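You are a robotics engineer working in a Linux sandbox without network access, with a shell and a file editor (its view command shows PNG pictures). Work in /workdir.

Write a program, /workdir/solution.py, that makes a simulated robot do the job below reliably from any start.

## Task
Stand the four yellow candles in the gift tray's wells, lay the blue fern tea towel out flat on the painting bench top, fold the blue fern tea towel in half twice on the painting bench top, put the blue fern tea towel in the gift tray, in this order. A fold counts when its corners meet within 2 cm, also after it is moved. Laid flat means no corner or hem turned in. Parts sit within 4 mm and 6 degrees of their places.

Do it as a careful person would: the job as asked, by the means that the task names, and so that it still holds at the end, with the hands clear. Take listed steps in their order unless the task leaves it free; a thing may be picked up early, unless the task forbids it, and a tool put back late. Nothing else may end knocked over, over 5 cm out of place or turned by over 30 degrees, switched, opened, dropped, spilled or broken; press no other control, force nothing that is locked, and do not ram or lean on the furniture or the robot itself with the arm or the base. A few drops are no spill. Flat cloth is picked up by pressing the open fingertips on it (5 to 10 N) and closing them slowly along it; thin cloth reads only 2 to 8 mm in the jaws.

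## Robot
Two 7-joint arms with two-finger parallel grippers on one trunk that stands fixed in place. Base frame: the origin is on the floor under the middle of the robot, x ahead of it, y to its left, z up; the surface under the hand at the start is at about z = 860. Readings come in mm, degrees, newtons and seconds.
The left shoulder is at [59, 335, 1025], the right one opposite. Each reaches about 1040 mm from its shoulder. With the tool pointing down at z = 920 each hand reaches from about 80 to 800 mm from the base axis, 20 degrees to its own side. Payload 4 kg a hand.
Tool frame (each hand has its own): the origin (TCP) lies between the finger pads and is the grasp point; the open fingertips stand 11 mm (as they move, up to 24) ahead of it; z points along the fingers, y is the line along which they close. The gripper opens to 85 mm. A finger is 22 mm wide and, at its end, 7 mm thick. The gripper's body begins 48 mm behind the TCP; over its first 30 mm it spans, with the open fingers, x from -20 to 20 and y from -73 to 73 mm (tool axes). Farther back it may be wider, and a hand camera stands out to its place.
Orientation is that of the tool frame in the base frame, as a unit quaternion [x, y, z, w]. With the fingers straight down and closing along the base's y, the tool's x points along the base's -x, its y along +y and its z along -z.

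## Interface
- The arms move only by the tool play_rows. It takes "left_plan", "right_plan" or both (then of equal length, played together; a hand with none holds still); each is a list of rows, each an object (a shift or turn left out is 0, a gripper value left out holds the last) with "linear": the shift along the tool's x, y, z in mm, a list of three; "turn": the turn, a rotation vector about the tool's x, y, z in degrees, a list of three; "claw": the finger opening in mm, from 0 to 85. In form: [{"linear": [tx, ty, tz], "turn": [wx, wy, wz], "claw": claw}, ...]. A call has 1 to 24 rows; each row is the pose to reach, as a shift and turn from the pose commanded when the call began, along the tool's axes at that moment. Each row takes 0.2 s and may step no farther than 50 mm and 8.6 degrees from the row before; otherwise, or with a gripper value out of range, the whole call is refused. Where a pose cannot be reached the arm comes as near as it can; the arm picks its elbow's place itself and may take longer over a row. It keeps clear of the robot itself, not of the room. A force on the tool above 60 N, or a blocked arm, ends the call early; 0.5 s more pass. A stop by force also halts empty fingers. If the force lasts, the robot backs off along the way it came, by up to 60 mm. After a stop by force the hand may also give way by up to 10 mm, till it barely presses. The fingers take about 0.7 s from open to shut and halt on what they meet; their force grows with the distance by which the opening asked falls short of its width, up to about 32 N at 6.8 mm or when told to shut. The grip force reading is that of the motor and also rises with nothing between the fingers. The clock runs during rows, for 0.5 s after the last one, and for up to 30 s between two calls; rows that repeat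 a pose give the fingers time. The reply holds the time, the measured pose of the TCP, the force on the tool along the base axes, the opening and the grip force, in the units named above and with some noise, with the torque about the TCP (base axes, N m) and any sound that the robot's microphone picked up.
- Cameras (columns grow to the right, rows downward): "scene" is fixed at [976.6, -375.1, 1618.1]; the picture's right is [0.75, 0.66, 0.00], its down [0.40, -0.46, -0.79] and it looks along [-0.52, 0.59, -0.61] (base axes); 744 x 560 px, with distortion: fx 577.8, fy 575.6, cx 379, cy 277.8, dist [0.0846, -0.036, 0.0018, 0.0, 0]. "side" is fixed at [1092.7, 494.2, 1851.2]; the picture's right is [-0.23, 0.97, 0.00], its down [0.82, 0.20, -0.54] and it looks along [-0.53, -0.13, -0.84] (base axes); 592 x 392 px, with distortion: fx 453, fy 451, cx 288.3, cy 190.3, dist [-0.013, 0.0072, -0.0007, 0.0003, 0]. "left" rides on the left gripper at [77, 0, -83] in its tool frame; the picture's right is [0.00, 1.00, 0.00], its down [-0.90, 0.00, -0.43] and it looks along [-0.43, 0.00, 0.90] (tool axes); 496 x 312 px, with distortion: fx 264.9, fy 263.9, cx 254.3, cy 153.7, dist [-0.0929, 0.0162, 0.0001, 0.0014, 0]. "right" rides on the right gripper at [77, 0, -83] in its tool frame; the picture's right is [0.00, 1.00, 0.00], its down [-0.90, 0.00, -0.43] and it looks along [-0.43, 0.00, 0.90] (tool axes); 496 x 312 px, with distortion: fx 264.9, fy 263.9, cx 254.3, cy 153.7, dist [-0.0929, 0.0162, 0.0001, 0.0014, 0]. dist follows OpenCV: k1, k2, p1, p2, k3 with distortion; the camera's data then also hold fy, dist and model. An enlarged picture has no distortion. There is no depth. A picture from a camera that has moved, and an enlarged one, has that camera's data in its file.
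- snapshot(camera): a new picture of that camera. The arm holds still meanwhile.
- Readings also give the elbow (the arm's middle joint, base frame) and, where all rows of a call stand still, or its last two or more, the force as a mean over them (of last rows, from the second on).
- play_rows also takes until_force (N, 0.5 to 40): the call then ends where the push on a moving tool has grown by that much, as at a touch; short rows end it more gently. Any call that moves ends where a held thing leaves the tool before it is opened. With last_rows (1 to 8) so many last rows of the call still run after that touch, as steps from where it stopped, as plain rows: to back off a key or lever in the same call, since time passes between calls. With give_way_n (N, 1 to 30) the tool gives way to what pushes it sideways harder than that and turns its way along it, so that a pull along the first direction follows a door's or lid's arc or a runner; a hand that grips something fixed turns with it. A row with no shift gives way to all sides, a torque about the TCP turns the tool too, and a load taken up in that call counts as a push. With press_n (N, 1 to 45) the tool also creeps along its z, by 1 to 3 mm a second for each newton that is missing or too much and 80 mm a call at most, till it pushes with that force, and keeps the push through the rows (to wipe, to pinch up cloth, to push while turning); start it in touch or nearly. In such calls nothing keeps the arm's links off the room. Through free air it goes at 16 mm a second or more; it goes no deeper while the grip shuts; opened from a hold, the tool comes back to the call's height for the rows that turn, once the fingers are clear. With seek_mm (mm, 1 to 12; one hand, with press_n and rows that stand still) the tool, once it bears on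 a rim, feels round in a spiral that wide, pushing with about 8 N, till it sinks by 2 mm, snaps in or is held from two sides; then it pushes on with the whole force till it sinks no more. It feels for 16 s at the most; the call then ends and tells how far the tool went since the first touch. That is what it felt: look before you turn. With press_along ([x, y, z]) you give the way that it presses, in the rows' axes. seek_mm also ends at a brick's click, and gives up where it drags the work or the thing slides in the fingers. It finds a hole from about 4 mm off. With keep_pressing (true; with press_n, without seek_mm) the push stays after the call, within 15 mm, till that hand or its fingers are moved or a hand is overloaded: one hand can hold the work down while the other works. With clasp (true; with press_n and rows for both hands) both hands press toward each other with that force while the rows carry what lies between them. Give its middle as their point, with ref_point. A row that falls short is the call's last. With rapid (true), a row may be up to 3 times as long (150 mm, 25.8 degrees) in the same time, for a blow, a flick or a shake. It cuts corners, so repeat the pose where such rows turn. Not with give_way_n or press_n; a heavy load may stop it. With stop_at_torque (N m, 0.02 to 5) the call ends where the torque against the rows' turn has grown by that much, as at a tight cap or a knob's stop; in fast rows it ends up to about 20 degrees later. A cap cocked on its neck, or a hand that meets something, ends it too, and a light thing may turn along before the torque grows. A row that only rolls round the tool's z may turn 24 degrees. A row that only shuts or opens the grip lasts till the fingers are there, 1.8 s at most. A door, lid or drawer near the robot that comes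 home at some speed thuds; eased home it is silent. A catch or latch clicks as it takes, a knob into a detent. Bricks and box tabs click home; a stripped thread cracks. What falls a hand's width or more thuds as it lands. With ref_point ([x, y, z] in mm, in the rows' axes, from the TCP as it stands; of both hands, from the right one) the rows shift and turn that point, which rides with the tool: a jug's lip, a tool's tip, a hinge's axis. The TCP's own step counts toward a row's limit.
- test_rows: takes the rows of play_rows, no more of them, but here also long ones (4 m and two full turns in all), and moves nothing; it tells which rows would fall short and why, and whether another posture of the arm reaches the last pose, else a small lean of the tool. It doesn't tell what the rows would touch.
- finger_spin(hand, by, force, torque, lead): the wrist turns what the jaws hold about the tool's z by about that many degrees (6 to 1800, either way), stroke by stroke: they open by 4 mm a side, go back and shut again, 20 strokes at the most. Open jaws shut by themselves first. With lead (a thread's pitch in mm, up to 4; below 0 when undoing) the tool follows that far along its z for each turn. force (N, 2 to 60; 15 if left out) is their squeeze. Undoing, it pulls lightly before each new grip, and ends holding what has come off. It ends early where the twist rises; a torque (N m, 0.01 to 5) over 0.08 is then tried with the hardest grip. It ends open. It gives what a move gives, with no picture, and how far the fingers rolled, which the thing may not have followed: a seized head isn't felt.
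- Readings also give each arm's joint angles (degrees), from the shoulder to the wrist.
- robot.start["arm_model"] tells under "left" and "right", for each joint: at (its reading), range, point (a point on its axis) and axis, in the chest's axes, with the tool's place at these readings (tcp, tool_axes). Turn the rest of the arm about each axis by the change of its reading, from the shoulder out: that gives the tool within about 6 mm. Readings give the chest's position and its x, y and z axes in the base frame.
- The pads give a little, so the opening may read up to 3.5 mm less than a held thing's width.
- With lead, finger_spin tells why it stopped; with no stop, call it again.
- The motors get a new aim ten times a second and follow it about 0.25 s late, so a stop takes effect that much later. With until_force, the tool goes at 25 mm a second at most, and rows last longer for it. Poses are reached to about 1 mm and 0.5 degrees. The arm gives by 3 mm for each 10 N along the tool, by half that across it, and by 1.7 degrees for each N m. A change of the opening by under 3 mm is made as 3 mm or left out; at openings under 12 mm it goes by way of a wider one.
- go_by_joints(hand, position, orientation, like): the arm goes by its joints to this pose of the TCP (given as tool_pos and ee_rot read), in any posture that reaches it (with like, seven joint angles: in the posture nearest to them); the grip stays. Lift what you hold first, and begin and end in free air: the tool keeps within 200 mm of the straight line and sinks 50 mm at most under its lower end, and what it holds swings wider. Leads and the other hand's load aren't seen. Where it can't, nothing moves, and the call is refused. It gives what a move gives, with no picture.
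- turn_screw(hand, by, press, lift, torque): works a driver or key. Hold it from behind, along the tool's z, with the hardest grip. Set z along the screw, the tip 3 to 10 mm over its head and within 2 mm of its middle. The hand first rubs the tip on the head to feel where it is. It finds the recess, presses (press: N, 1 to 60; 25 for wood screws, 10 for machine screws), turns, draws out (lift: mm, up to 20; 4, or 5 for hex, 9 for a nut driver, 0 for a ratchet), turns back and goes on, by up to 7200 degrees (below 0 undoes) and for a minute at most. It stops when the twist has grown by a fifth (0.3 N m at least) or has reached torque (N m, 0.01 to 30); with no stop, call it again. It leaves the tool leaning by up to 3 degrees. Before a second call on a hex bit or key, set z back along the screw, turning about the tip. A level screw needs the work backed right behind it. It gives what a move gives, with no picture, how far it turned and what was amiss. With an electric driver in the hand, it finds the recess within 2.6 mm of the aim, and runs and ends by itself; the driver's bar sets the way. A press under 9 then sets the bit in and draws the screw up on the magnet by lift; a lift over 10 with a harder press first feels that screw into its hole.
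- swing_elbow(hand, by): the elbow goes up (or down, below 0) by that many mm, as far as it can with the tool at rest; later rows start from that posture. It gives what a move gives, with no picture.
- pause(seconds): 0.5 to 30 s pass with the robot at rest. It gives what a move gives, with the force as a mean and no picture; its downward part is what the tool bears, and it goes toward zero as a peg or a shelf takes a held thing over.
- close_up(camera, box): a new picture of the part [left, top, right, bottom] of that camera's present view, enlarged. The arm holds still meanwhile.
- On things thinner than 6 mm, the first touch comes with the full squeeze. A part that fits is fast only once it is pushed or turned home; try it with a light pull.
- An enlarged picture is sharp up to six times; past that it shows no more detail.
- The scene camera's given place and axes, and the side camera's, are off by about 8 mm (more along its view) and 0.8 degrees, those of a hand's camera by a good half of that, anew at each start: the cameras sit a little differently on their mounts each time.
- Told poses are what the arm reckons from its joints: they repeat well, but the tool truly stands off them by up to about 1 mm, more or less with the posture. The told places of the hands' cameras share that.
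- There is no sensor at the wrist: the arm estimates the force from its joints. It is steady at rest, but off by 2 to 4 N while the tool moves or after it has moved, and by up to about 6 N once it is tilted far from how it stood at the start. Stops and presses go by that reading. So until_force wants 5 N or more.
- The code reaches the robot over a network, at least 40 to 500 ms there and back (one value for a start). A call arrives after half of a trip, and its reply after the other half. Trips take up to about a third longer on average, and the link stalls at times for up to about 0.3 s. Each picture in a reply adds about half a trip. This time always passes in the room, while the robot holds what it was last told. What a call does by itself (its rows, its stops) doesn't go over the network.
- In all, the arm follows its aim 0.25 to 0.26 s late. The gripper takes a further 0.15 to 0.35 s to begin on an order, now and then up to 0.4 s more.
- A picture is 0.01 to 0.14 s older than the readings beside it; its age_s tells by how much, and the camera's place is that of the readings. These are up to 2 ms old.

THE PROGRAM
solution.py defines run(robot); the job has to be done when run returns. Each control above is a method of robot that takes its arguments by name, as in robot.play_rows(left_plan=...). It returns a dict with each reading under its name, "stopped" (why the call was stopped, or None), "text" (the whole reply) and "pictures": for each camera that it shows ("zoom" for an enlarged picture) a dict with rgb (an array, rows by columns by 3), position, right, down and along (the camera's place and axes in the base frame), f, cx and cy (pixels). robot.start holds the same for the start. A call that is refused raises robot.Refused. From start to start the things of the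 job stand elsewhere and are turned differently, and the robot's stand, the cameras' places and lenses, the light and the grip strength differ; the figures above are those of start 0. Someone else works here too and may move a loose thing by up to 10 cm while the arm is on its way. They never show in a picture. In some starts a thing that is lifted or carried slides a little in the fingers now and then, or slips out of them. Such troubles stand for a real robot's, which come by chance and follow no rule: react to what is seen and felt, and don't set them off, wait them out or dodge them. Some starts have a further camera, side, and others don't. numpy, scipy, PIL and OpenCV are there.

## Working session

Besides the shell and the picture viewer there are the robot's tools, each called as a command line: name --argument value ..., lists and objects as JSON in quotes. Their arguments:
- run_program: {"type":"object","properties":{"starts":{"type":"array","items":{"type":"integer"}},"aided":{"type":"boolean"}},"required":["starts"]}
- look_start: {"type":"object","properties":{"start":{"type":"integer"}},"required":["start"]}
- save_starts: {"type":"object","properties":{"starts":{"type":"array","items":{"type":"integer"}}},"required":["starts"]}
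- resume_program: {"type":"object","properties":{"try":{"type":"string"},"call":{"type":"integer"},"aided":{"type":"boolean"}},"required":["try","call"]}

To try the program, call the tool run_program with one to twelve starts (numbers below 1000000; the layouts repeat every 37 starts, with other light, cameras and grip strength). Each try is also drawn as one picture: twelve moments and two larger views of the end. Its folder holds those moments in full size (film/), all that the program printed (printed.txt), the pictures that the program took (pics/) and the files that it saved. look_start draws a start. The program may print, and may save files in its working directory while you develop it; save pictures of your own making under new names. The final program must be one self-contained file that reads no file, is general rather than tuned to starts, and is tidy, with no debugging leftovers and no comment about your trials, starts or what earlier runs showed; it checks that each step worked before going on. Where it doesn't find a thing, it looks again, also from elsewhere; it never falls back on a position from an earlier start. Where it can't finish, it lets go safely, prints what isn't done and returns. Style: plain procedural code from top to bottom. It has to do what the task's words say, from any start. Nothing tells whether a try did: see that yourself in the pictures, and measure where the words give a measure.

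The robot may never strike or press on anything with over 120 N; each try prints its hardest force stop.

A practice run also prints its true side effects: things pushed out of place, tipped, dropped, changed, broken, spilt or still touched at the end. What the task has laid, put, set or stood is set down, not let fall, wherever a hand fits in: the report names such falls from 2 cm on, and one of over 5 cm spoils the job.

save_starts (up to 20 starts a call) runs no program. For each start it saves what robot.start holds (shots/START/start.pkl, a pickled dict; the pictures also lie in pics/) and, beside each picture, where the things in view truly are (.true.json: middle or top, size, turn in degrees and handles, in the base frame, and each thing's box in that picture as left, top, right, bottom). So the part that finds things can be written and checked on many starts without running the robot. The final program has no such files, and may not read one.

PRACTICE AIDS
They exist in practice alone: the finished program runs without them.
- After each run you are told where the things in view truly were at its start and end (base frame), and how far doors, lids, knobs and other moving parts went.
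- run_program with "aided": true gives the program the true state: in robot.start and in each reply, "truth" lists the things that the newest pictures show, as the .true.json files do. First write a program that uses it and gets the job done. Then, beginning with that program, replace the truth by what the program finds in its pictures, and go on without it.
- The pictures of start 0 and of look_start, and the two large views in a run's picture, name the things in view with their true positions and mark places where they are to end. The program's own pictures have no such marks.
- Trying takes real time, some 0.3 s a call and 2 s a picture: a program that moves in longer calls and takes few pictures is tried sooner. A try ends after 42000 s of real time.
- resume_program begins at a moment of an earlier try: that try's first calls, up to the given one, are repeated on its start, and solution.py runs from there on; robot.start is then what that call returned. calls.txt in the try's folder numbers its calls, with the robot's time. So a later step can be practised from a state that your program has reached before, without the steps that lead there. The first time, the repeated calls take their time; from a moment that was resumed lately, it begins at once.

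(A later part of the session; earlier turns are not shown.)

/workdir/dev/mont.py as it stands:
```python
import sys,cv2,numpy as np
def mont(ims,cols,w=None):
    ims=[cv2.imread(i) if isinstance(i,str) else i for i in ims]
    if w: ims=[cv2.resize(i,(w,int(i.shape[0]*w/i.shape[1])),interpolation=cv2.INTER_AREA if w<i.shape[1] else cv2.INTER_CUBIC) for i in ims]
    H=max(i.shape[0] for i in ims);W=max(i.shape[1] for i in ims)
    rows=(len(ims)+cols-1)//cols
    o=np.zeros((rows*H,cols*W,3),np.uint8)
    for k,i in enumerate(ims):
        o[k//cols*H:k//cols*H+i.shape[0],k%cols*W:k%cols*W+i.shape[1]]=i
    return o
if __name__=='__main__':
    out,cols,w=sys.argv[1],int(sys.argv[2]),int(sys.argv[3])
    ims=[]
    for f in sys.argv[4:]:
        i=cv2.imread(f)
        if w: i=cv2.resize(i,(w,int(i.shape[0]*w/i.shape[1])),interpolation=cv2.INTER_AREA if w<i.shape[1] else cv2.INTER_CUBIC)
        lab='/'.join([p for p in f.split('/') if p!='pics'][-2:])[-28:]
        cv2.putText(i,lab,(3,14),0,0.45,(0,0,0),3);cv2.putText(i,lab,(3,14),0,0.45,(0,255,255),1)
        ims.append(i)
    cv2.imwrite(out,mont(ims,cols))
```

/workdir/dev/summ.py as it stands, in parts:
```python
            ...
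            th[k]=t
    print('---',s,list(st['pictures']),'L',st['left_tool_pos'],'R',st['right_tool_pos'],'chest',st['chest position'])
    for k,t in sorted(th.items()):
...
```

View /workdir/view/a.png

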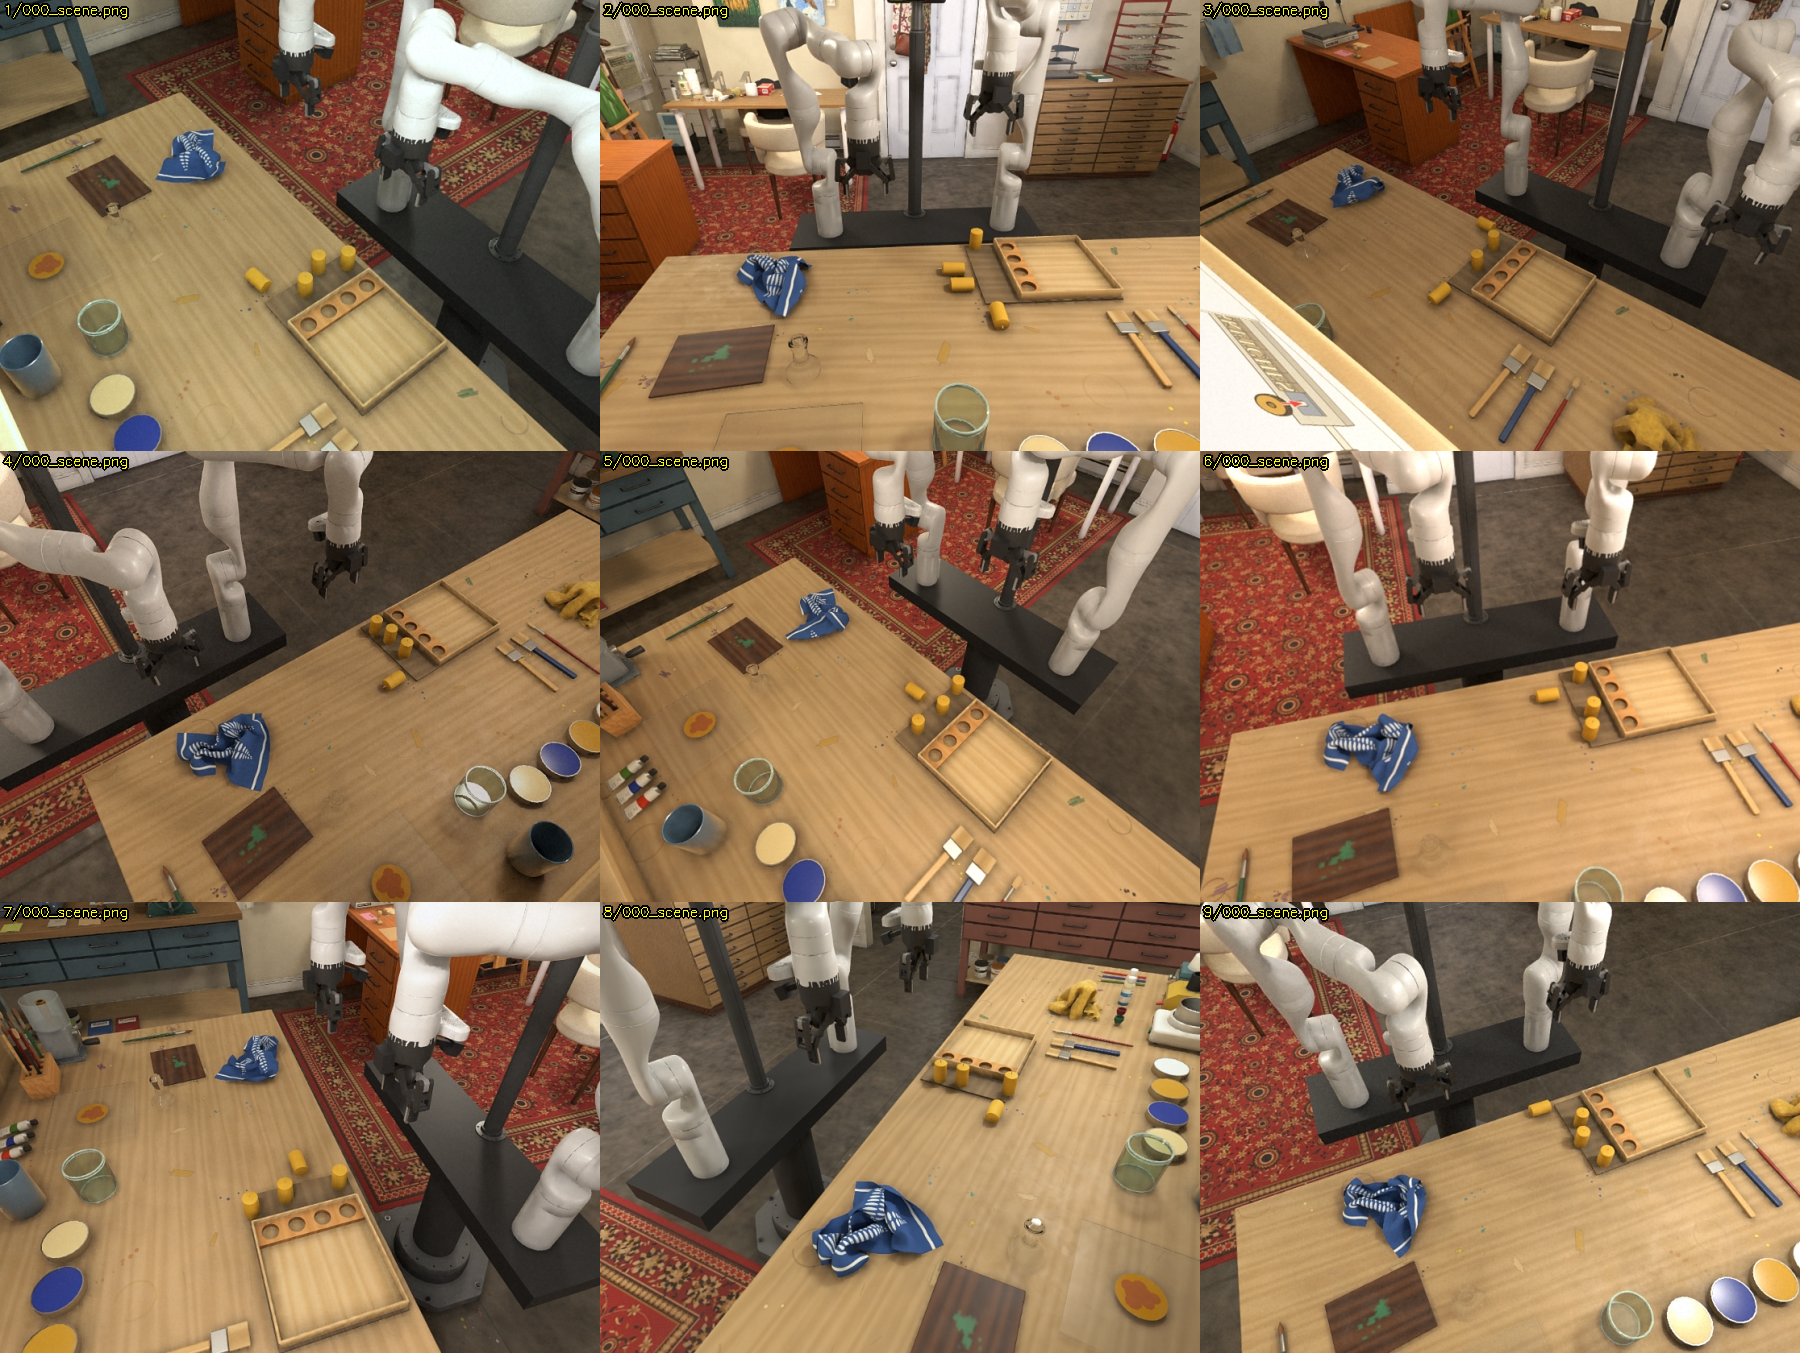

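```bash
cd /workdir; cat > dev/summ2.py <<'E'
import json,pickle,glob,numpy as np
def truth(s):
    th={}
    for f in glob.glob(f'/workdir/shots/{s}/pics/*.true.json'):
        for t in json.load(open(f))['things']:
            k=(t['name'],tuple(t.get('centre',t.get('top'))))
            th[k]=t
    return [th[k] for k in sorted(th)]
if __name__=='__main__':
  for s in range(37):
    st=pickle.load(open(f'shots/{s}/start.pkl','rb'))
    th=truth(s)
    b=[t for t in th if t['name']=='painting bench top'][0]
    tr=[t for t in th if t['name']=='gift tray' and 'top' in t][0]
    tw=[t for t in th if 'towel' in t['name']][0]
    o=np.array(b['top'])
    cs=[t for t in th if 'votive' in t['name']]
    print(s,'bench',o[:2].astype(int),b['yaw'],'tray',(np.array(tr['top'])-o)[:2].astype(int),tr['yaw'],'towel',np.array(tw['centre'][:2],int),(np.array(tw['centre'])-o)[:2].astype(int),'|',' '.join(f"{(np.array(c['centre'])-o)[:2].astype(int)}{'L%d'%c['yaw'] if c['tilt']>45 else ''}" for c in cs))
E
python3 dev/summ2.py; grep -v -E "votive|towel|gift|bench top|^---" dev/summ.txt | awk '{print $1,$2}' | sort | uniq -c
```

```text
0 bench [740 650] -90.0 tray [-295  147] -90.0 towel [425   0] [-315 -650] | [-413 -140]L180 [-324  -43] [-275 -151]L-6 [-198  -55]
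1 bench [ 790 -100] -90.0 tray [-295  147] -90.0 towel [ 489 -724] [-301 -624] | [-392  -55] [-329  -89] [-262  -55] [-192 -147]L6
2 bench [790 200] -90.0 tray [-295  147] -90.0 towel [ 481 -418] [-309 -618] | [-407  -61] [-298 -147]L-6 [-233 -137]L-3 [-118  -72]L-94
3 bench [840 -50] -90.0 tray [-295  147] -90.0 towel [ 535 -701] [-305 -651] | [-416 -145]L179 [-356  -67] [-263  -55] [-120  -71]L87
4 bench [790 700] -90.0 tray [-295  147] -90.0 towel [498  73] [-292 -627] | [-380  -67] [-328  -55] [-263  -55] [-204 -148]L-179
5 bench [890 250] -90.0 tray [-295  147] -90.0 towel [ 581 -353] [-309 -603] | [-411  -71] [-328  -55] [-315 -150]L-176 [-235  -63]
6 bench [790 250] -90.0 tray [-295  147] -90.0 towel [ 483 -358] [-307 -608] | [-381  -44] [-345 -149]L-3 [-263  -55] [-204  -83]
7 bench [890 200] -90.0 tray [-295  147] -90.0 towel [ 577 -419] [-313 -619] | [-392  -55] [-317 -144]L179 [-263  -55] [-181  -40]
8 bench [890 200] -90.0 tray [-295  147] -90.0 towel [ 592 -386] [-298 -586] | [-366  -72] [-304  -64] [-182 -150]L3 [-176  -46]
9 bench [840 300] -90.0 tray [-295  147] -90.0 towel [ 542 -302] [-298 -602] | [-416 -138]L178 [-328  -55] [-273  -82] [-198  -55]
10 bench [790 150] -90.0 tray [-295  147] -90.0 towel [ 487 -431] [-303 -581] | [-382 -142]L-1 [-324  -84] [-263  -55] [-198  -55]
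11 bench [790 300] -90.0 tray [-295  147] -90.0 towel [ 477 -299] [-313 -599] | [-418  -53] [-319  -84] [-263  -55] [-186  -39]
12 bench [740 250] -90.0 tray [-295  147] -90.0 towel [ 431 -315] [-309 -565] | [-396 -144]L178 [-327  -55] [-254  -47] [-198  -55]
13 bench [840 200] -90.0 tray [-295  147] -90.0 towel [ 542 -433] [-298 -633] | [-401  -68] [-328  -55] [-263  -55] [-185  -82]
14 bench [840 350] -90.0 tray [-295  147] -90.0 towel [ 543 -297] [-297 -647] | [-414  -87] [-327  -55] [-239  -75] [-166 -141]L8
15 bench [790 500] -90.0 tray [-295  147] -90.0 towel [487 -89] [-303 -589] | [-407 -140]L2 [-317  -67] [-263  -55] [-194  -79]
16 bench [790 100] -90.0 tray [-295  147] -90.0 towel [ 490 -502] [-300 -602] | [-395 -135]L0 [-327  -55] [-263  -55] [-213 -151]L0
17 bench [790 300] -90.0 tray [-295  147] -90.0 towel [ 480 -288] [-310 -588] | [-393  -55] [-328  -55] [-263  -55] [-171  -65]
18 bench [740 250] -90.0 tray [-295  147] -90.0 towel [ 445 -374] [-295 -624] | [-411  -38] [-383 -149]L-176 [-255  -88] [-198  -55]
19 bench [890 200] -90.0 tray [-295  147] -90.0 towel [ 582 -415] [-308 -615] | [-417  -87] [-341 -146]L3 [-265  -80] [-191 -141]L4
20 bench [840 350] -90.0 tray [-295  147] -90.0 towel [ 540 -265] [-300 -615] | [-393  -55] [-328  -55] [-228 -134]L-1 [-118  -52]L-91
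21 bench [790 400] -90.0 tray [-295  147] -90.0 towel [ 482 -242] [-308 -642] | [-411  -52] [-327  -55] [-263  -55] [-187  -58]
22 bench [890 150] -90.0 tray [-295  147] -90.0 towel [ 599 -401] [-291 -551] | [-405  -74] [-327  -55] [-323 -150]L176 [-263  -55]
23 bench [840 250] -90.0 tray [-295  147] -90.0 towel [ 536 -360] [-304 -610] | [-409  -70] [-328  -55] [-263  -55] [-123  -82]L-89
24 bench [840 250] -90.0 tray [-295  147] -90.0 towel [ 544 -331] [-296 -581] | [-392  -55] [-327  -55] [-267  -64] [-198  -55]
25 bench [840 150] -90.0 tray [-295  147] -90.0 towel [ 535 -472] [-305 -622] | [-390  -69] [-328  -55] [-263  -55] [-209  -84]
26 bench [740 650] -90.0 tray [-295  147] -90.0 towel [438  52] [-302 -598] | [-392  -55] [-327  -55] [-256  -71] [-191 -141]L-1
27 bench [890 150] -90.0 tray [-295  147] -90.0 towel [ 593 -397] [-297 -547] | [-400  -81] [-337  -77] [-268  -75] [-198  -55]
28 bench [740 200] -90.0 tray [-295  147] -90.0 towel [ 429 -357] [-311 -557] | [-378  -46] [-327  -55] [-267 -149]L177 [-198  -44]
29 bench [790 300] -90.0 tray [-295  147] -90.0 towel [ 485 -357] [-305 -657] | [-406 -149]L-2 [-322 -144]L-178 [-263  -55] [-120  -58]L-88
30 bench [790 400] -90.0 tray [-295  147] -90.0 towel [ 495 -189] [-295 -589] | [-407 -141]L-1 [-335  -77] [-263  -55] [-197  -42]
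31 bench [740 650] -90.0 tray [-295  147] -90.0 towel [435  48] [-305 -602] | [-393  -55] [-321  -89] [-263  -55] [-120  -47]L-89
32 bench [840 350] -90.0 tray [-295  147] -90.0 towel [ 538 -281] [-302 -631] | [-419  -41] [-327  -55] [-263  -55] [-198  -55]
33 bench [840 350] -90.0 tray [-295  147] -90.0 towel [ 534 -321] [-306 -671] | [-392 -137]L-2 [-327 -151]L176 [-223  -88] [-176  -37]
34 bench [840 250] -90.0 tray [-295  147] -90.0 towel [ 542 -368] [-298 -618] | [-393  -55] [-328  -55] [-263  -55] [-211  -81]
35 bench [790 300] -90.0 tray [-295  147] -90.0 towel [ 496 -302] [-294 -602] | [-407  -85] [-346 -143]L-3 [-274  -81] [-171  -52]
36 bench [790 300] -90.0 tray [-295  147] -90.0 towel [ 486 -249] [-304 -549] | [-392  -55] [-320 -137]L177 [-263  -55] [-198  -55]
     11 glass muller
      1 wet green
      1 wide priming
      5 wooden palette
      1 yellow t-shirt
```

```bash
cd /workdir; python3 dev/mont.py view/a.png 4 0 $(for s in 1 2 3 4 5 6 7 8 ; do echo shots/$s/pics/000_right.png shots/$s/pics/000_left.png; done)
```

```text
(no output)
```

View /workdir/view/a.png

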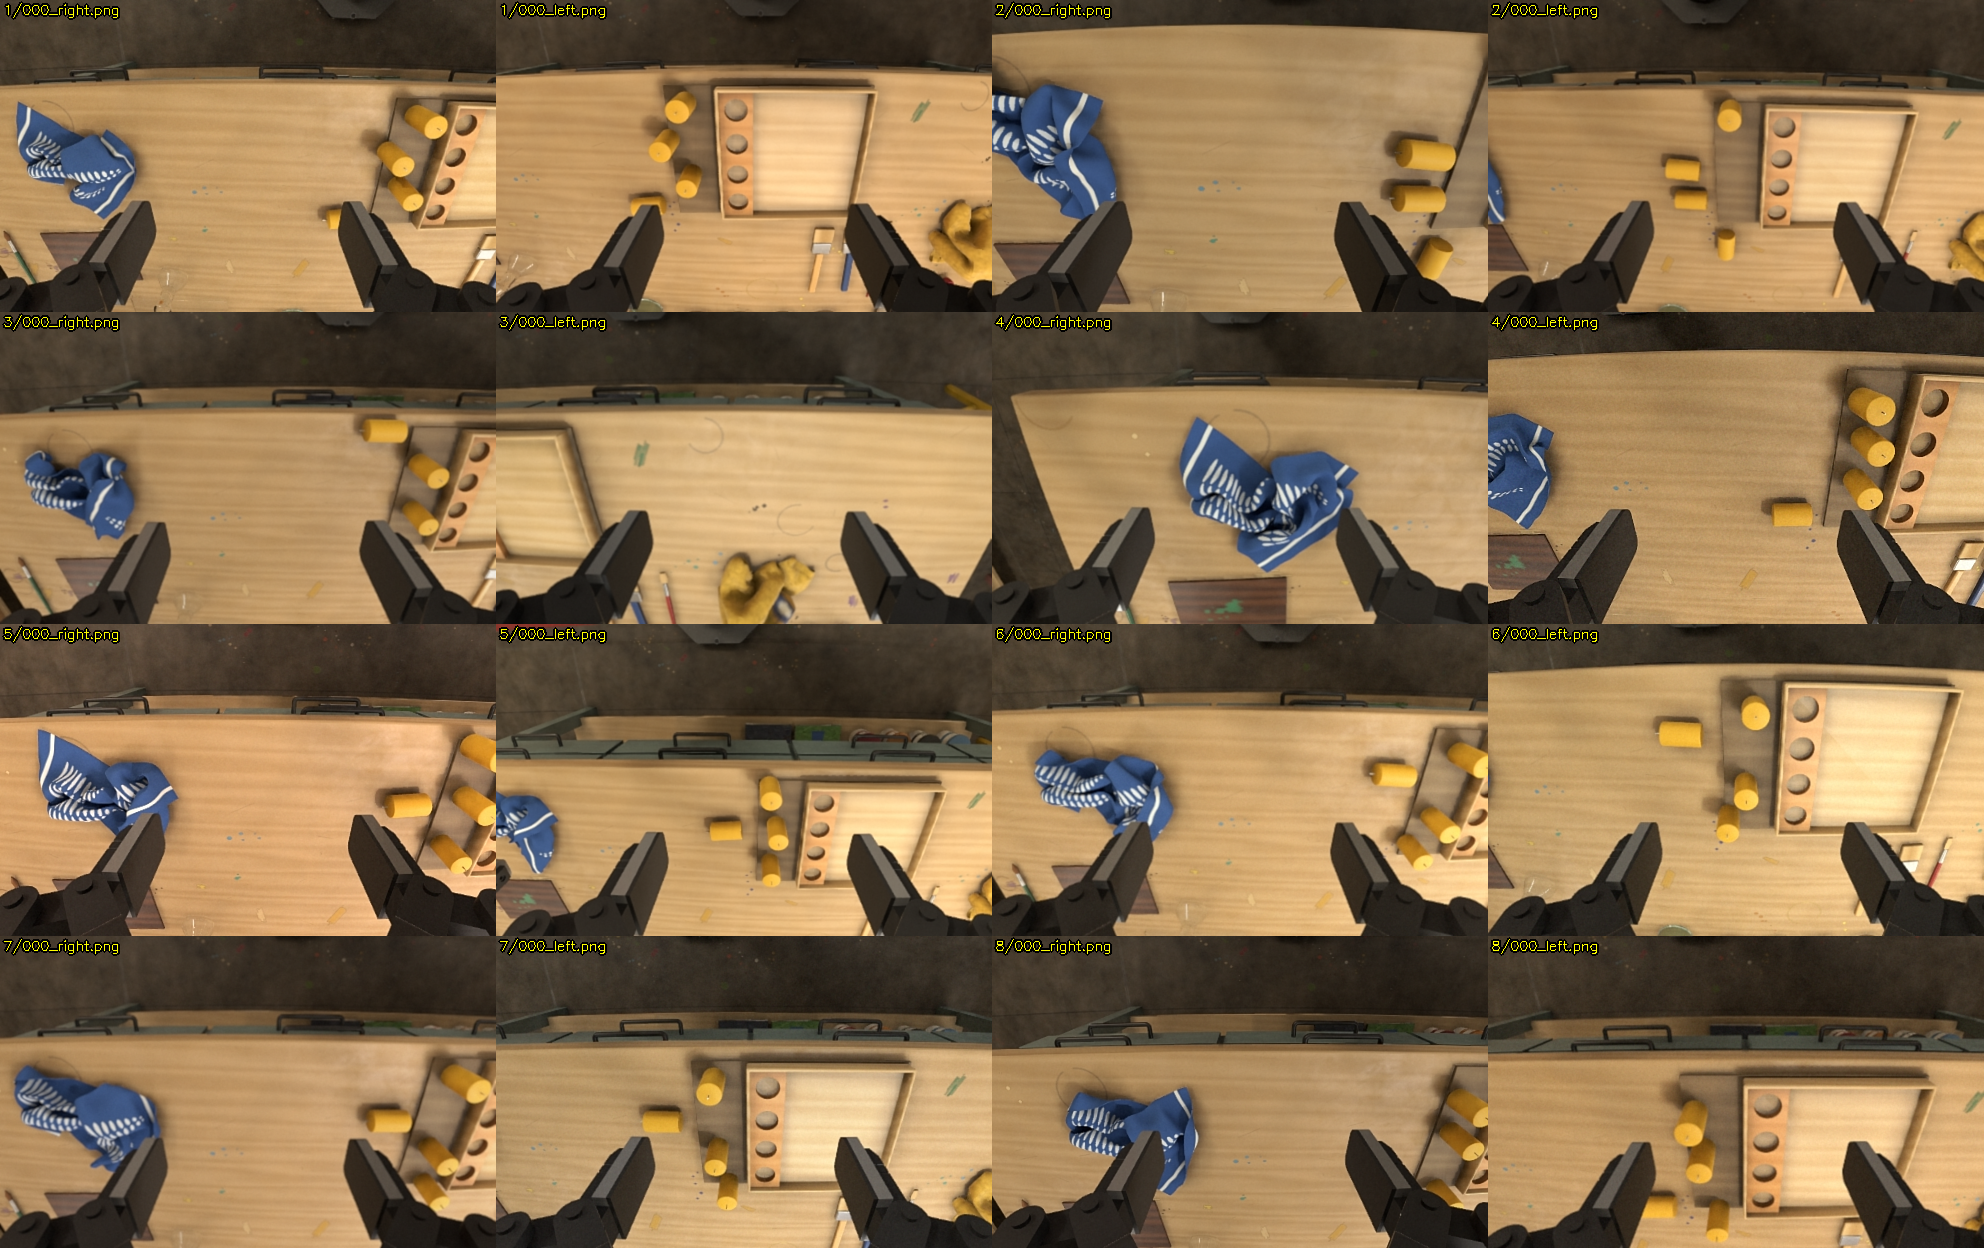

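```bash
cd /workdir; cat > dev/geo.py <<'E'
import numpy as np,cv2,pickle,json
def project(pic,P):
    P=np.asarray(P,float)
    d=P-np.asarray(pic['position'])
    z=d@np.asarray(pic['along']); x=d@np.asarray(pic['right'])/z; y=d@np.asarray(pic['down'])/z
    k=pic.get('dist')
    if k is not None:
        r2=np.minimum(x*x+y*y,2.5); g=1+k[0]*r2+k[1]*r2*r2+k[4]*r2**3
        x,y=x*g+2*k[2]*x*y+k[3]*(r2+2*x*x),y*g+k[2]*(r2+2*y*y)+2*k[3]*x*y
    u=np.stack([pic['f']*x+pic['cx'],pic.get('fy',pic['f'])*y+pic['cy']],-1)
    u[z<=0]=-1e4
    return u
def topdown(pic,x0,x1,y0,y1,z,res):
    xs=np.arange(x0,x1,res);ys=np.arange(y0,y1,res)
    X,Y=np.meshgrid(xs,ys,indexing='ij')
    u=project(pic,np.stack([X,Y,np.full_like(X,z,dtype=float)],-1)).astype(np.float32)
    return cv2.remap(pic['rgb'],u[...,0],u[...,1],cv2.INTER_CUBIC)
def loadpic(path):
    p=json.load(open(path.replace('.png','.json')))
    p={k:(np.array(v) if isinstance(v,list) else v) for k,v in p.items()}
    p['rgb']=cv2.imread(path)[...,::-1].copy()
    return p
E
cat > dev/v1.py <<'E'
import sys;sys.path.insert(0,'dev')
from geo import *;from mont import mont;from summ2 import truth
ims=[]
for s in range(37):
    st=pickle.load(open(f'shots/{s}/start.pkl','rb'))
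    tw=[t for t in truth(s) if 'towel' in t['name']][0]
    c=tw['centre']
    im=topdown(st['pictures']['scene'],c[0]-170,c[0]+190,c[1]-150,c[1]+150,870,1.25)[...,::-1].copy()
    for k,q in enumerate(tw['own_corners']):
        u=(int((q[1]-c[1]+150)/1.25),int((q[0]-c[0]+170)/1.25))
        cv2.circle(im,u,3,(0,0,255),-1);cv2.putText(im,f'{k}:{int(q[2]-860)}',u,0,0.4,(0,255,255),1)
    cv2.putText(im,str(s),(3,14),0,0.5,(0,0,0),2)
    ims.append(im)
cv2.imwrite('view/a.png',mont(ims,8))
E
python3 dev/v1.py; pip list 2>/dev/null | head -40; which gcc g++ cc
```

```text
which: no gcc in (/usr/local/sbin:/usr/local/bin:/usr/sbin:/usr/bin:/sbin:/bin)
which: no g++ in (/usr/local/sbin:/usr/local/bin:/usr/sbin:/usr/bin:/sbin:/bin)
which: no cc in (/usr/local/sbin:/usr/local/bin:/usr/sbin:/usr/bin:/sbin:/bin)
```

View /workdir/view/a.png

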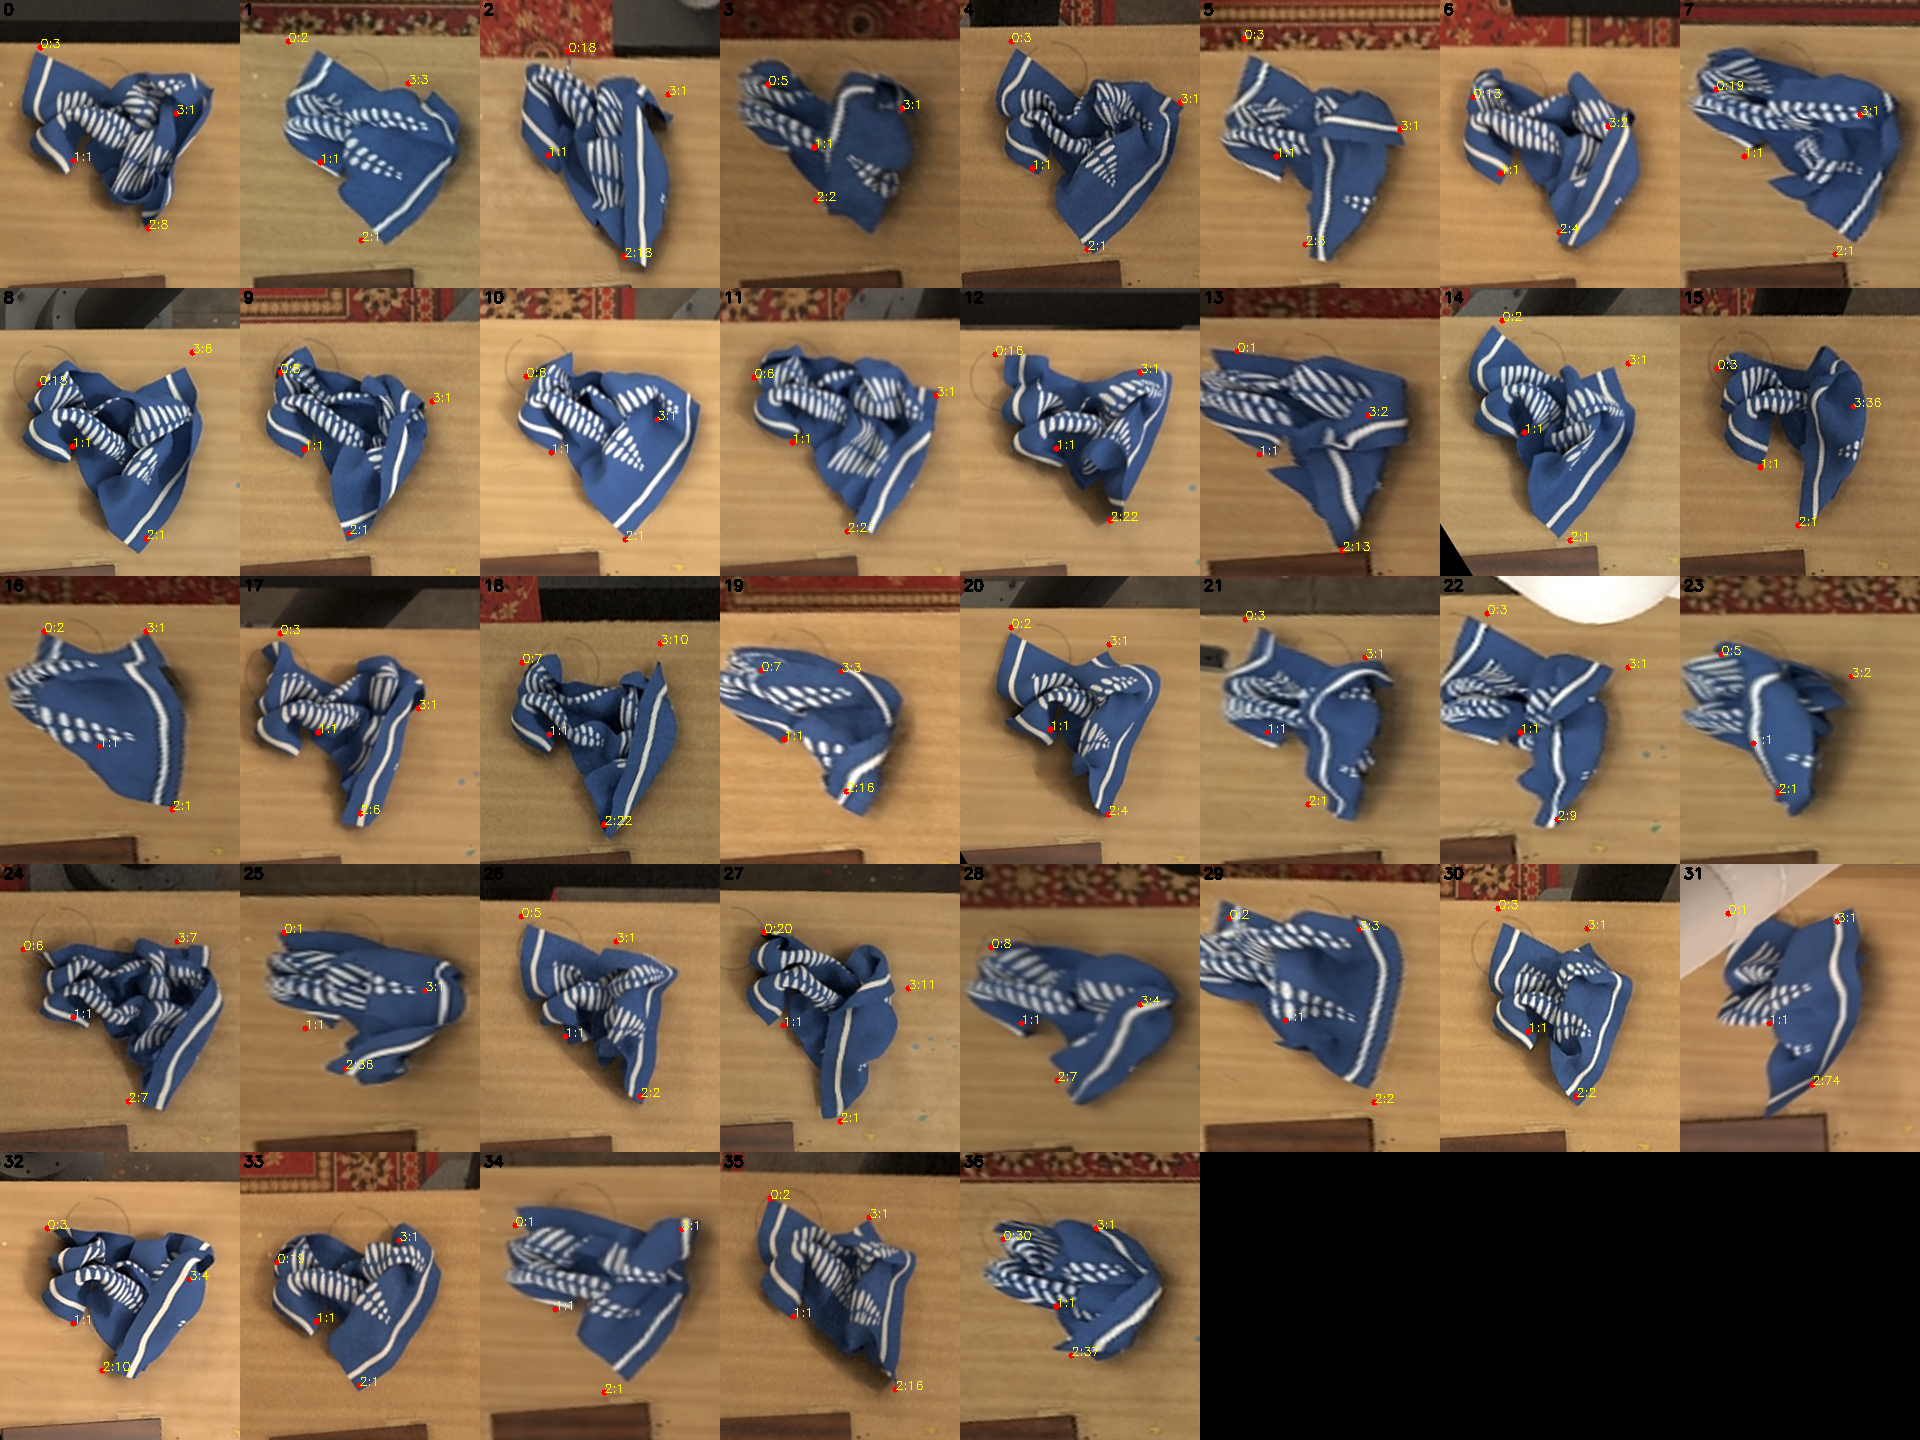

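```bash
cd /workdir; cat > dev/lib0.py <<'E'
import numpy as np, cv2, time, pickle
from scipy.spatial.transform import Rotation as Rot, Slerp
S={}
def note(r):
    S['r']=r
    if 'truth' in r: S['truth']=r['truth']
    return r
def pose(h):
    r=S['r']; return np.array(r[h+'_tool_pos'],float),Rot.from_quat(r[h+'_ee_rot']).as_matrix()
def down(yaw=0,lean=0,toward=None):
    R=Rot.from_euler('z',yaw,degrees=True).as_matrix()@np.diag([-1.,1,-1])
    if lean:
        a=np.radians(yaw if toward is None else toward)
        R=Rot.from_rotvec(np.radians(lean)*np.array([np.sin(a),-np.cos(a),0])).as_matrix()@R
    return R
def go(robot,speed=200,turn=40,hold=0,**kw):
    paths={h:kw.pop(h) for h in('left','right') if h in kw}
    for h in paths:
        if not isinstance(paths[h],list): paths[h]=[paths[h]]
    n=len(next(iter(paths.values())))
    cur={h:pose(h) for h in paths}; rows={h:[] for h in paths}
    for i in range(n):
        m=1;tg={}
        for h in paths:
            w=paths[h][i]; p=cur[h][0] if w[0] is None else np.array(w[0],float); R=cur[h][1] if len(w)<2 or w[1] is None else w[1]
            rv=Rot.from_matrix(cur[h][1].T@R).as_rotvec()
            tg[h]=(p,R,rv,w[2] if len(w)>2 else None)
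            m=max(m,int(np.ceil(np.linalg.norm(p-cur[h][0])/(speed*.2))),int(np.ceil(np.degrees(np.linalg.norm(rv))/(turn*.2))))
        for h in paths:
            p,R,rv,c=tg[h]
            for k in range(1,m+1):
                rows[h].append((cur[h][0]+(p-cur[h][0])*k/m,cur[h][1]@Rot.from_rotvec(rv*k/m).as_matrix(),c))
            cur[h]=(p,R)
    for h in rows: rows[h]+=[rows[h][-1]]*hold
    N=len(next(iter(rows.values())))
    for a in range(0,N,24):
        args={}
        for h in rows:
            p0,R0=pose(h); pl=[]
            for p,R,c in rows[h][a:a+24]:
                d={'linear':(R0.T@(p-p0)).round(2).tolist(),'turn':np.degrees(Rot.from_matrix(R0.T@R).as_rotvec()).round(2).tolist()}
                if c is not None: d['claw']=float(c)
                pl.append(d)
            args[h+'_plan']=pl
        r=note(robot.play_rows(**args,**kw))
        if r['stopped']: print('STOP',r['stopped']); break
    return r
def brief(tag,hs=('left','right')):
    r=S['r']
    print(tag,'t=%.1f'%r['t'],*[f"| {h[0]} {r[h+'_tool_pos']} F{r[h+'_force']} gap {r[h+'_finger_gap']} gf {r[h+'_grasp_force']}" for h in hs])
def snap(robot,c):
    return note(robot.snapshot(camera=c))['pictures'][c]
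def towel():
    t=S['truth']
    t=t['things'] if isinstance(t,dict) else t
    return [q for q in t if 'towel' in q['name']][0]
def bench():
    t=S['truth']
    t=t['things'] if isinstance(t,dict) else t
    return np.array([q for q in t if 'bench top' in q['name']][0]['top'])
E
cat > dev/e1.py <<'E'
def run(robot):
    note(robot.start)
    print(type(robot.start['truth']))
    tw=towel(); print(tw)
    c=np.array(tw['centre'])
    r=go(robot,right=([c[0]-20,c[1],1080],down(0)))
    print(r['text']); print(r.keys(), list(r['pictures']))
    snap(robot,'right')
    r=note(robot.close_up(camera='right',box=[100,0,400,220])); print(r['text'],{k:(v if k!='rgb' else v.shape) for k,v in r['pictures']['zoom'].items()})
    q=np.array(tw['own_corners'][2]); d=c[:2]-q[:2]; d/=np.linalg.norm(d)
    g=q[:2]+d*25
    go(robot,right=[([*g,950],down(0),40),([*g,885],down(0),40)])
    brief('above')
    r=go(robot,right=([*g,860],down(0),40),speed=25,until_force=6); print(r['text'])
    r=note(robot.play_rows(right_plan=[{'claw':40}]*3+[{'claw':c} for c in np.linspace(36,0,10)]+[{'claw':0}]*3,press_n=7)); print(r['text'])
    snap(robot,'right')
    for z in (950,1100,1250,1380):
        go(robot,right=([g[0]-30,g[1],z],down(0)))
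        brief('lift',['right'])
        snap(robot,'side'); print(towel())
    snap(robot,'scene');snap(robot,'right')
E
cat dev/lib0.py dev/e1.py > solution.py
```

```text
(no output)
```

run_program --starts '[4]' --aided true

```text
start 4: the program crashed; ended at 2 s after 3 calls; force stops 0; side effects: none; picture: runs/003_start4/film.png
truly, at the start (base frame, mm): beeswax votive middle [410.0, 633.0, 898.0], turned -95.0 degrees; beeswax votive middle [462.0, 645.0, 898.0], turned -90.0 degrees; beeswax votive middle [527.0, 645.0, 898.0], turned -90.0 degrees; beeswax votive middle [586.0, 552.0, 878.0], turned -179.0 degrees; blue fern tea towel middle [498.0, 73.0, 876.0], its own corners [[380.0, -13.0, 863.0], [539.0, 14.0, 861.0], [640.0, 82.0, 861.0], [456.0, 198.0, 861.0]], 36% lying open; painting bench top top [790.0, 700.0, 860.0], turned -90.0 degrees; gift tray top [495.0, 847.0, 872.0], turned -90.0 degrees; gift parts board middle [495.0, 780.0, 864.0], turned -90.0 degrees; wooden palette middle [730.0, 20.0, 862.0], turned -86.0 degrees; gift tray middle [495.0, 820.0, 881.0], turned -90.0 degrees
truly, at the end (base frame, mm): beeswax votive middle [410.0, 633.0, 898.0], turned -95.0 degrees; beeswax votive middle [462.0, 645.0, 898.0], turned -90.0 degrees; beeswax votive middle [527.0, 645.0, 898.0], turned -90.0 degrees; beeswax votive middle [586.0, 552.0, 878.0], turned -179.0 degrees; blue fern tea towel middle [498.0, 73.0, 876.0], its own corners [[380.0, -13.0, 863.0], [539.0, 14.0, 861.0], [640.0, 82.0, 861.0], [456.0, 198.0, 861.0]], 36% lying open; painting bench top top [790.0, 700.0, 860.0], turned -90.0 degrees; gift tray top [495.0, 847.0, 872.0], turned -90.0 degrees; wooden palette middle [730.0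, 20.0, 862.0], turned -86.0 degrees; glass muller middle [780.0, 200.0, 910.0], turned 90.0 degrees; gift parts board middle [495.0, 780.0, 864.0], turned -90.0 degrees; gift tray middle [495.0, 820.0, 881.0], turned -90.0 degrees; painting bench top far right drawer middle [727.0, 10.0, 730.0], slid to 0.0 (shut 0.0, open 601.0); wet green brush middle [780.0, -170.0, 865.0], turned -89.0 degrees
truly, parts that move: painting bench top far right drawer slides from 0 (shut) to 601 (open) mm: 0 at the start, 0 to 0 on the way, 0 at the end
centre': [498.0, 73.0, 876.0], 'corners': [[380.0, -13.0, 863.0], [514.0, -26.0, 864.0], [640.0, 82.0, 861.0], [456.0, 198.0, 861.0]], 'top_z': 913.0, 'own_corners': [[380.0, -13.0, 863.0], [539.0, 14.0, 861.0], [640.0, 82.0, 861.0], [456.0, 198.0, 861.0]], 'lies_open': 0.36}
t: 1.2
left_tool_pos: [408.2, 475.9, 1139.9]
left_ee_rot: [-0.001, 1.0, 0.001, 0.0]
left_force: [0.6, -0.2, -0.2]
left_moment: [0.05, 0.12, 0.03]
left_finger_gap: 85.2
left_grasp_force: 0.1
left_joint angles: [11.3, 9.5, 42.3, 80.9, -6.4, 92.0, -149.7]
left_elbow: [133.9, 322.0, 1439.0]
right_tool_pos: [478.2, 72.7, 1079.0]
right_ee_rot: [0.0, 1.0, -0.001, -0.003]
right_force: [-2.4, -1.2, 1.8]
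right_moment: [0.16, -0.19, -0.11]
right_finger_gap: 85.2
right_grasp_force: 0.1
right_joint angles: [44.1, 39.9, 1.2, 42.6, -0.9, 97.8, 136.7]
right_elbow: [258.1, -146.0, 1346.9]
right joints allow a turn about the tool's z of: [330.0, -40.0]
chest position: [-0.0, 0.2, 1024.8]
chest axes: [[1.0, 0.0, 0.0], [0.0, 1.0, 0.0], [0.0, 0.0, 1.0]]
dict_keys(['stopped', 'text', 't', 'left_tool_pos', 'left_ee_rot', 'left_force', 'left_moment', 'left_finger_gap', 'left_grasp_force', 'left_joint angles', 'left_elbow', 'right_tool_pos', 'right_ee_rot', 'right_force', 'right_moment', 'right_finger_gap', 'right_grasp_force', 'right_joint angles', 'right_elbow', "right joints allow a turn about the tool's z of", 'chest position', 'chest axes', 'truth', 'pictures']) []
1.33 times; it has an f, cx and cy of its own {'position': array([ 401.1,   73.2, 1162.3]), 'right': array([ 5.0e-04,  1.0e+00, -1.6e-03]), 'down': array([9.035e-01, 2.000e-04, 4.286e-01]), 'along': array([ 0.4286, -0.0017, -0.9035]), 'f': 352.5, 'cx': 255.1, 'cy': 219.4, 'age_s': 0.04, 'rgb': (312, 496, 3)}
Traceback (most recent call last):
  File "solution.py", line 72, in run
    go(robot,right=[([*g,950],down(0),40),([*g,885],down(0),40)])
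    ~~^^^^^^^^^^^^^^^^^^^^^^^^^^^^^^^^^^^^^^^^^^^^^^^^^^^^^^^^^^^
  File "solution.py", line 21, in go
    cur={h:pose(h) for h in paths}; rows={h:[] for h in paths}
           ~~~~^^^
  File "solution.py", line 9, in pose
    r=S['r']; return np.array(r[h+'_tool_pos'],float),Rot.from_quat(r[h+'_ee_rot']).as_matrix()
                              ~^^^^^^^^^^^^^^^
KeyError: 'right_tool_pos'
```

```bash
cd /workdir; python3 - <<'E'
s=open('dev/lib0.py').read()
s=s.replace("    S['r']=r\n","    if 'left_tool_pos' in r: S['r']=r\n")
open('dev/lib0.py','w').write(s)
E
cat dev/lib0.py dev/e1.py > solution.py
```

```text
(no output)
```

run_program --starts '[4]' --aided true

```text
start 4: the program ran to its end; ended at 28 s after 17 calls; force stops 0; side effects: fern towel is still touched; picture: runs/004_start4/film.png
truly, at the start (base frame, mm): beeswax votive middle [410.0, 633.0, 898.0], turned -95.0 degrees; beeswax votive middle [462.0, 645.0, 898.0], turned -90.0 degrees; beeswax votive middle [527.0, 645.0, 898.0], turned -90.0 degrees; beeswax votive middle [586.0, 552.0, 878.0], turned -179.0 degrees; blue fern tea towel middle [498.0, 73.0, 876.0], its own corners [[380.0, -13.0, 863.0], [539.0, 14.0, 861.0], [640.0, 82.0, 861.0], [456.0, 198.0, 861.0]], 36% lying open; painting bench top top [790.0, 700.0, 860.0], turned -90.0 degrees; gift tray top [495.0, 847.0, 872.0], turned -90.0 degrees; gift parts board middle [495.0, 780.0, 864.0], turned -90.0 degrees; wooden palette middle [730.0, 20.0, 862.0], turned -86.0 degrees; gift tray middle [495.0, 820.0, 881.0], turned -90.0 degrees
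truly, at the end (base frame, mm): beeswax votive middle [410.0, 633.0, 898.0], turned -95.0 degrees; beeswax votive middle [462.0, 645.0, 898.0], turned -90.0 degrees; beeswax votive middle [527.0, 645.0, 898.0], turned -90.0 degrees; beeswax votive middle [586.0, 552.0, 878.0], turned -179.0 degrees; blue fern tea towel middle [501.0, 70.0, 897.0], its own corners [[380.0, -13.0, 863.0], [540.0, 14.0, 861.0], [610.0, 80.0, 1009.0], [514.0, 210.0, 861.0]], 31% lying open; painting bench top top [790.0, 700.0, 860.0], turned -90.0 degrees; gift tray top [495.0, 847.0, 872.0], turned -90.0 degrees; wooden palette middle [730.0, 20.0, 862.0], turned -86.0 degrees; glass muller middle [780.0, 200.0, 910.0], turned 90.0 degrees; painting bench top far right drawer middle [727.0, 10.0, 730.0], slid to 0.0 (shut 0.0, open 601.0); wet green brush middle [780.0, -170.0, 865.0], turned -89.0 degrees; gift parts board middle [495.0, 780.0, 864.0], turned -90.0 degrees; gift tray middle [495.0, 820.0, 881.0], turned -90.0 degrees; glass mulling slab middle [970.0, 200.0, 865.0], turned -90.0 degrees; painting bench bottom far right drawer middle [727.0, 10.0, 612.0], slid to 0.0 (shut 0.0, open 601.0)
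truly, parts that move: painting bench top far right drawer slides from 0 (shut) to 601 (open) mm: 0 at the start, 0 to 0 on the way, 0 at the end; painting bench bottom far right drawer slides from 0 (shut) to 601 (open) mm: 0 at the start, 0 to 0 on the way, 0 at the end; painting bench top right drawer slides from 0 (shut) to 601 (open) mm: 0 at the start, 0 to 0 on the way, 0 at the end
(right hand): the force on the tool changed by as much as was asked; the commanded pose now lies on the row's line, as far along as the tool got
t: 20.8
left_tool_pos: [408.4, 475.7, 1139.8]
left_ee_rot: [-0.001, 1.0, 0.001, 0.0]
left_force: [0.3, 0.1, -0.5]
left_mean force: [0.34, 0.06, -0.58]
left_moment: [0.01, 0.1, 0.1]
left_finger_gap: 85.2
left_grasp_force: 0.0
left_joint angles: [11.3, 9.6, 42.3, 80.9, -6.4, 92.0, -149.7]
left_elbow: [133.9, 322.0, 1439.0]
right_tool_pos: [614.9, 79.9, 885.4]
right_ee_rot: [0.003, 1.0, 0.003, 0.004]
right_force: [-0.3, -2.4, 6.8]
right_mean force: [-1.56, -1.58, 6.94]
right_moment: [0.43, -0.1, 0.16]
right_finger_gap: 2.9
right_grasp_force: 9.5
right_joint angles: [36.6, 62.5, 1.1, 31.8, -0.9, 85.1, 143.6]
right_elbow: [362.9, -112.1, 1218.9]
right joints allow a turn about the tool's z of: [330.0, -30.0]
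chest position: [-0.1, 0.2, 1024.8]
chest axes: [[1.0, 0.0, 0.0001], [0.0, 1.0, 0.0], [-0.0001, 0.0, 1.0]]
lift t=22.0 | r [584.6, 81.6, 946.7] F[-3.0, 0.3, 2.0] gap 2.9 gf 9.9
{'name': 'blue fern tea towel', 'centre': [495.0, 77.0, 882.0], 'corners': [[380.0, -13.0, 863.0], [514.0, -26.0, 864.0], [609.0, 81.0, 927.0], [443.0, 220.0, 861.0]], 'top_z': 932.0, 'own_corners': [[380.0, -13.0, 863.0], [539.0, 14.0, 861.0], [609.0, 81.0, 927.0], [443.0, 220.0, 861.0]], 'lies_open': 0.33}
lift t=24.7 | r [585.3, 80.0, 1022.0] F[-1.4, -1.5, 0.4] gap 2.9 gf 10.2
{'name': 'blue fern tea towel', 'centre': [501.0, 70.0, 896.0], 'corners': [[380.0, -13.0, 863.0], [452.0, -39.0, 863.0], [610.0, 80.0, 1005.0], [513.0, 210.0, 861.0]], 'top_z': 1009.0, 'own_corners': [[380.0, -13.0, 863.0], [540.0, 14.0, 861.0], [610.0, 80.0, 1005.0], [513.0, 210.0, 861.0]], 'lies_open': 0.31}
lift t=25.7 | r [585.1, 79.6, 1024.2] F[-2.7, -1.1, 0.3] gap 2.9 gf 9.6
{'name': 'blue fern tea towel', 'centre': [501.0, 70.0, 896.0], 'corners': [[380.0, -13.0, 863.0], [452.0, -39.0, 863.0], [610.0, 80.0, 1007.0], [513.0, 210.0, 861.0]], 'top_z': 1012.0, 'own_corners': [[380.0, -13.0, 863.0], [540.0, 14.0, 861.0], [610.0, 80.0, 1007.0], [513.0, 210.0, 861.0]], 'lies_open': 0.31}
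lift t=26.9 | r [584.7, 79.5, 1026.5] F[-1.4, 0.1, 0.8] gap 2.9 gf 9.5
{'name': 'blue fern tea towel', 'centre': [501.0, 70.0, 897.0], 'corners': [[380.0, -13.0, 863.0], [452.0, -39.0, 863.0], [610.0, 80.0, 1009.0], [514.0, 210.0, 861.0]], 'top_z': 1014.0, 'own_corners': [[380.0, -13.0, 863.0], [540.0, 14.0, 861.0], [610.0, 80.0, 1009.0], [514.0, 210.0, 861.0]], 'lies_open': 0.31}
```

```bash
cd /workdir; ls -R runs | tail -70
```

```text
06_2s.png
07_2s.png
08_2s.png
09_2s.png
10_2s.png
11_2s.png

runs/003_start4/pics:
000_left.json
000_left.png
000_right.json
000_right.png
000_scene.json
000_scene.png
000_side.json
000_side.png
002_right.json
002_right.png
003_zoom.json
003_zoom.png

runs/004_start4:
calls.txt
film
film.png
pics
printed.txt
solution.py

runs/004_start4/film:
00_0s.png
01_0s.png
02_6s.png
03_6s.png
04_21s.png
05_21s.png
06_26s.png
07_26s.png
08_27s.png
09_27s.png
10_28s.png
11_28s.png

runs/004_start4/pics:
000_left.json
000_left.png
000_right.json
000_right.png
000_scene.json
000_scene.png
000_side.json
000_side.png
002_right.json
002_right.png
003_zoom.json
003_zoom.png
009_right.json
009_right.png
011_side.json
011_side.png
013_side.json
013_side.png
015_side.json
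015_side.png
018_side.json
018_side.png
019_scene.json
019_scene.png
020_right.json
020_right.png
```

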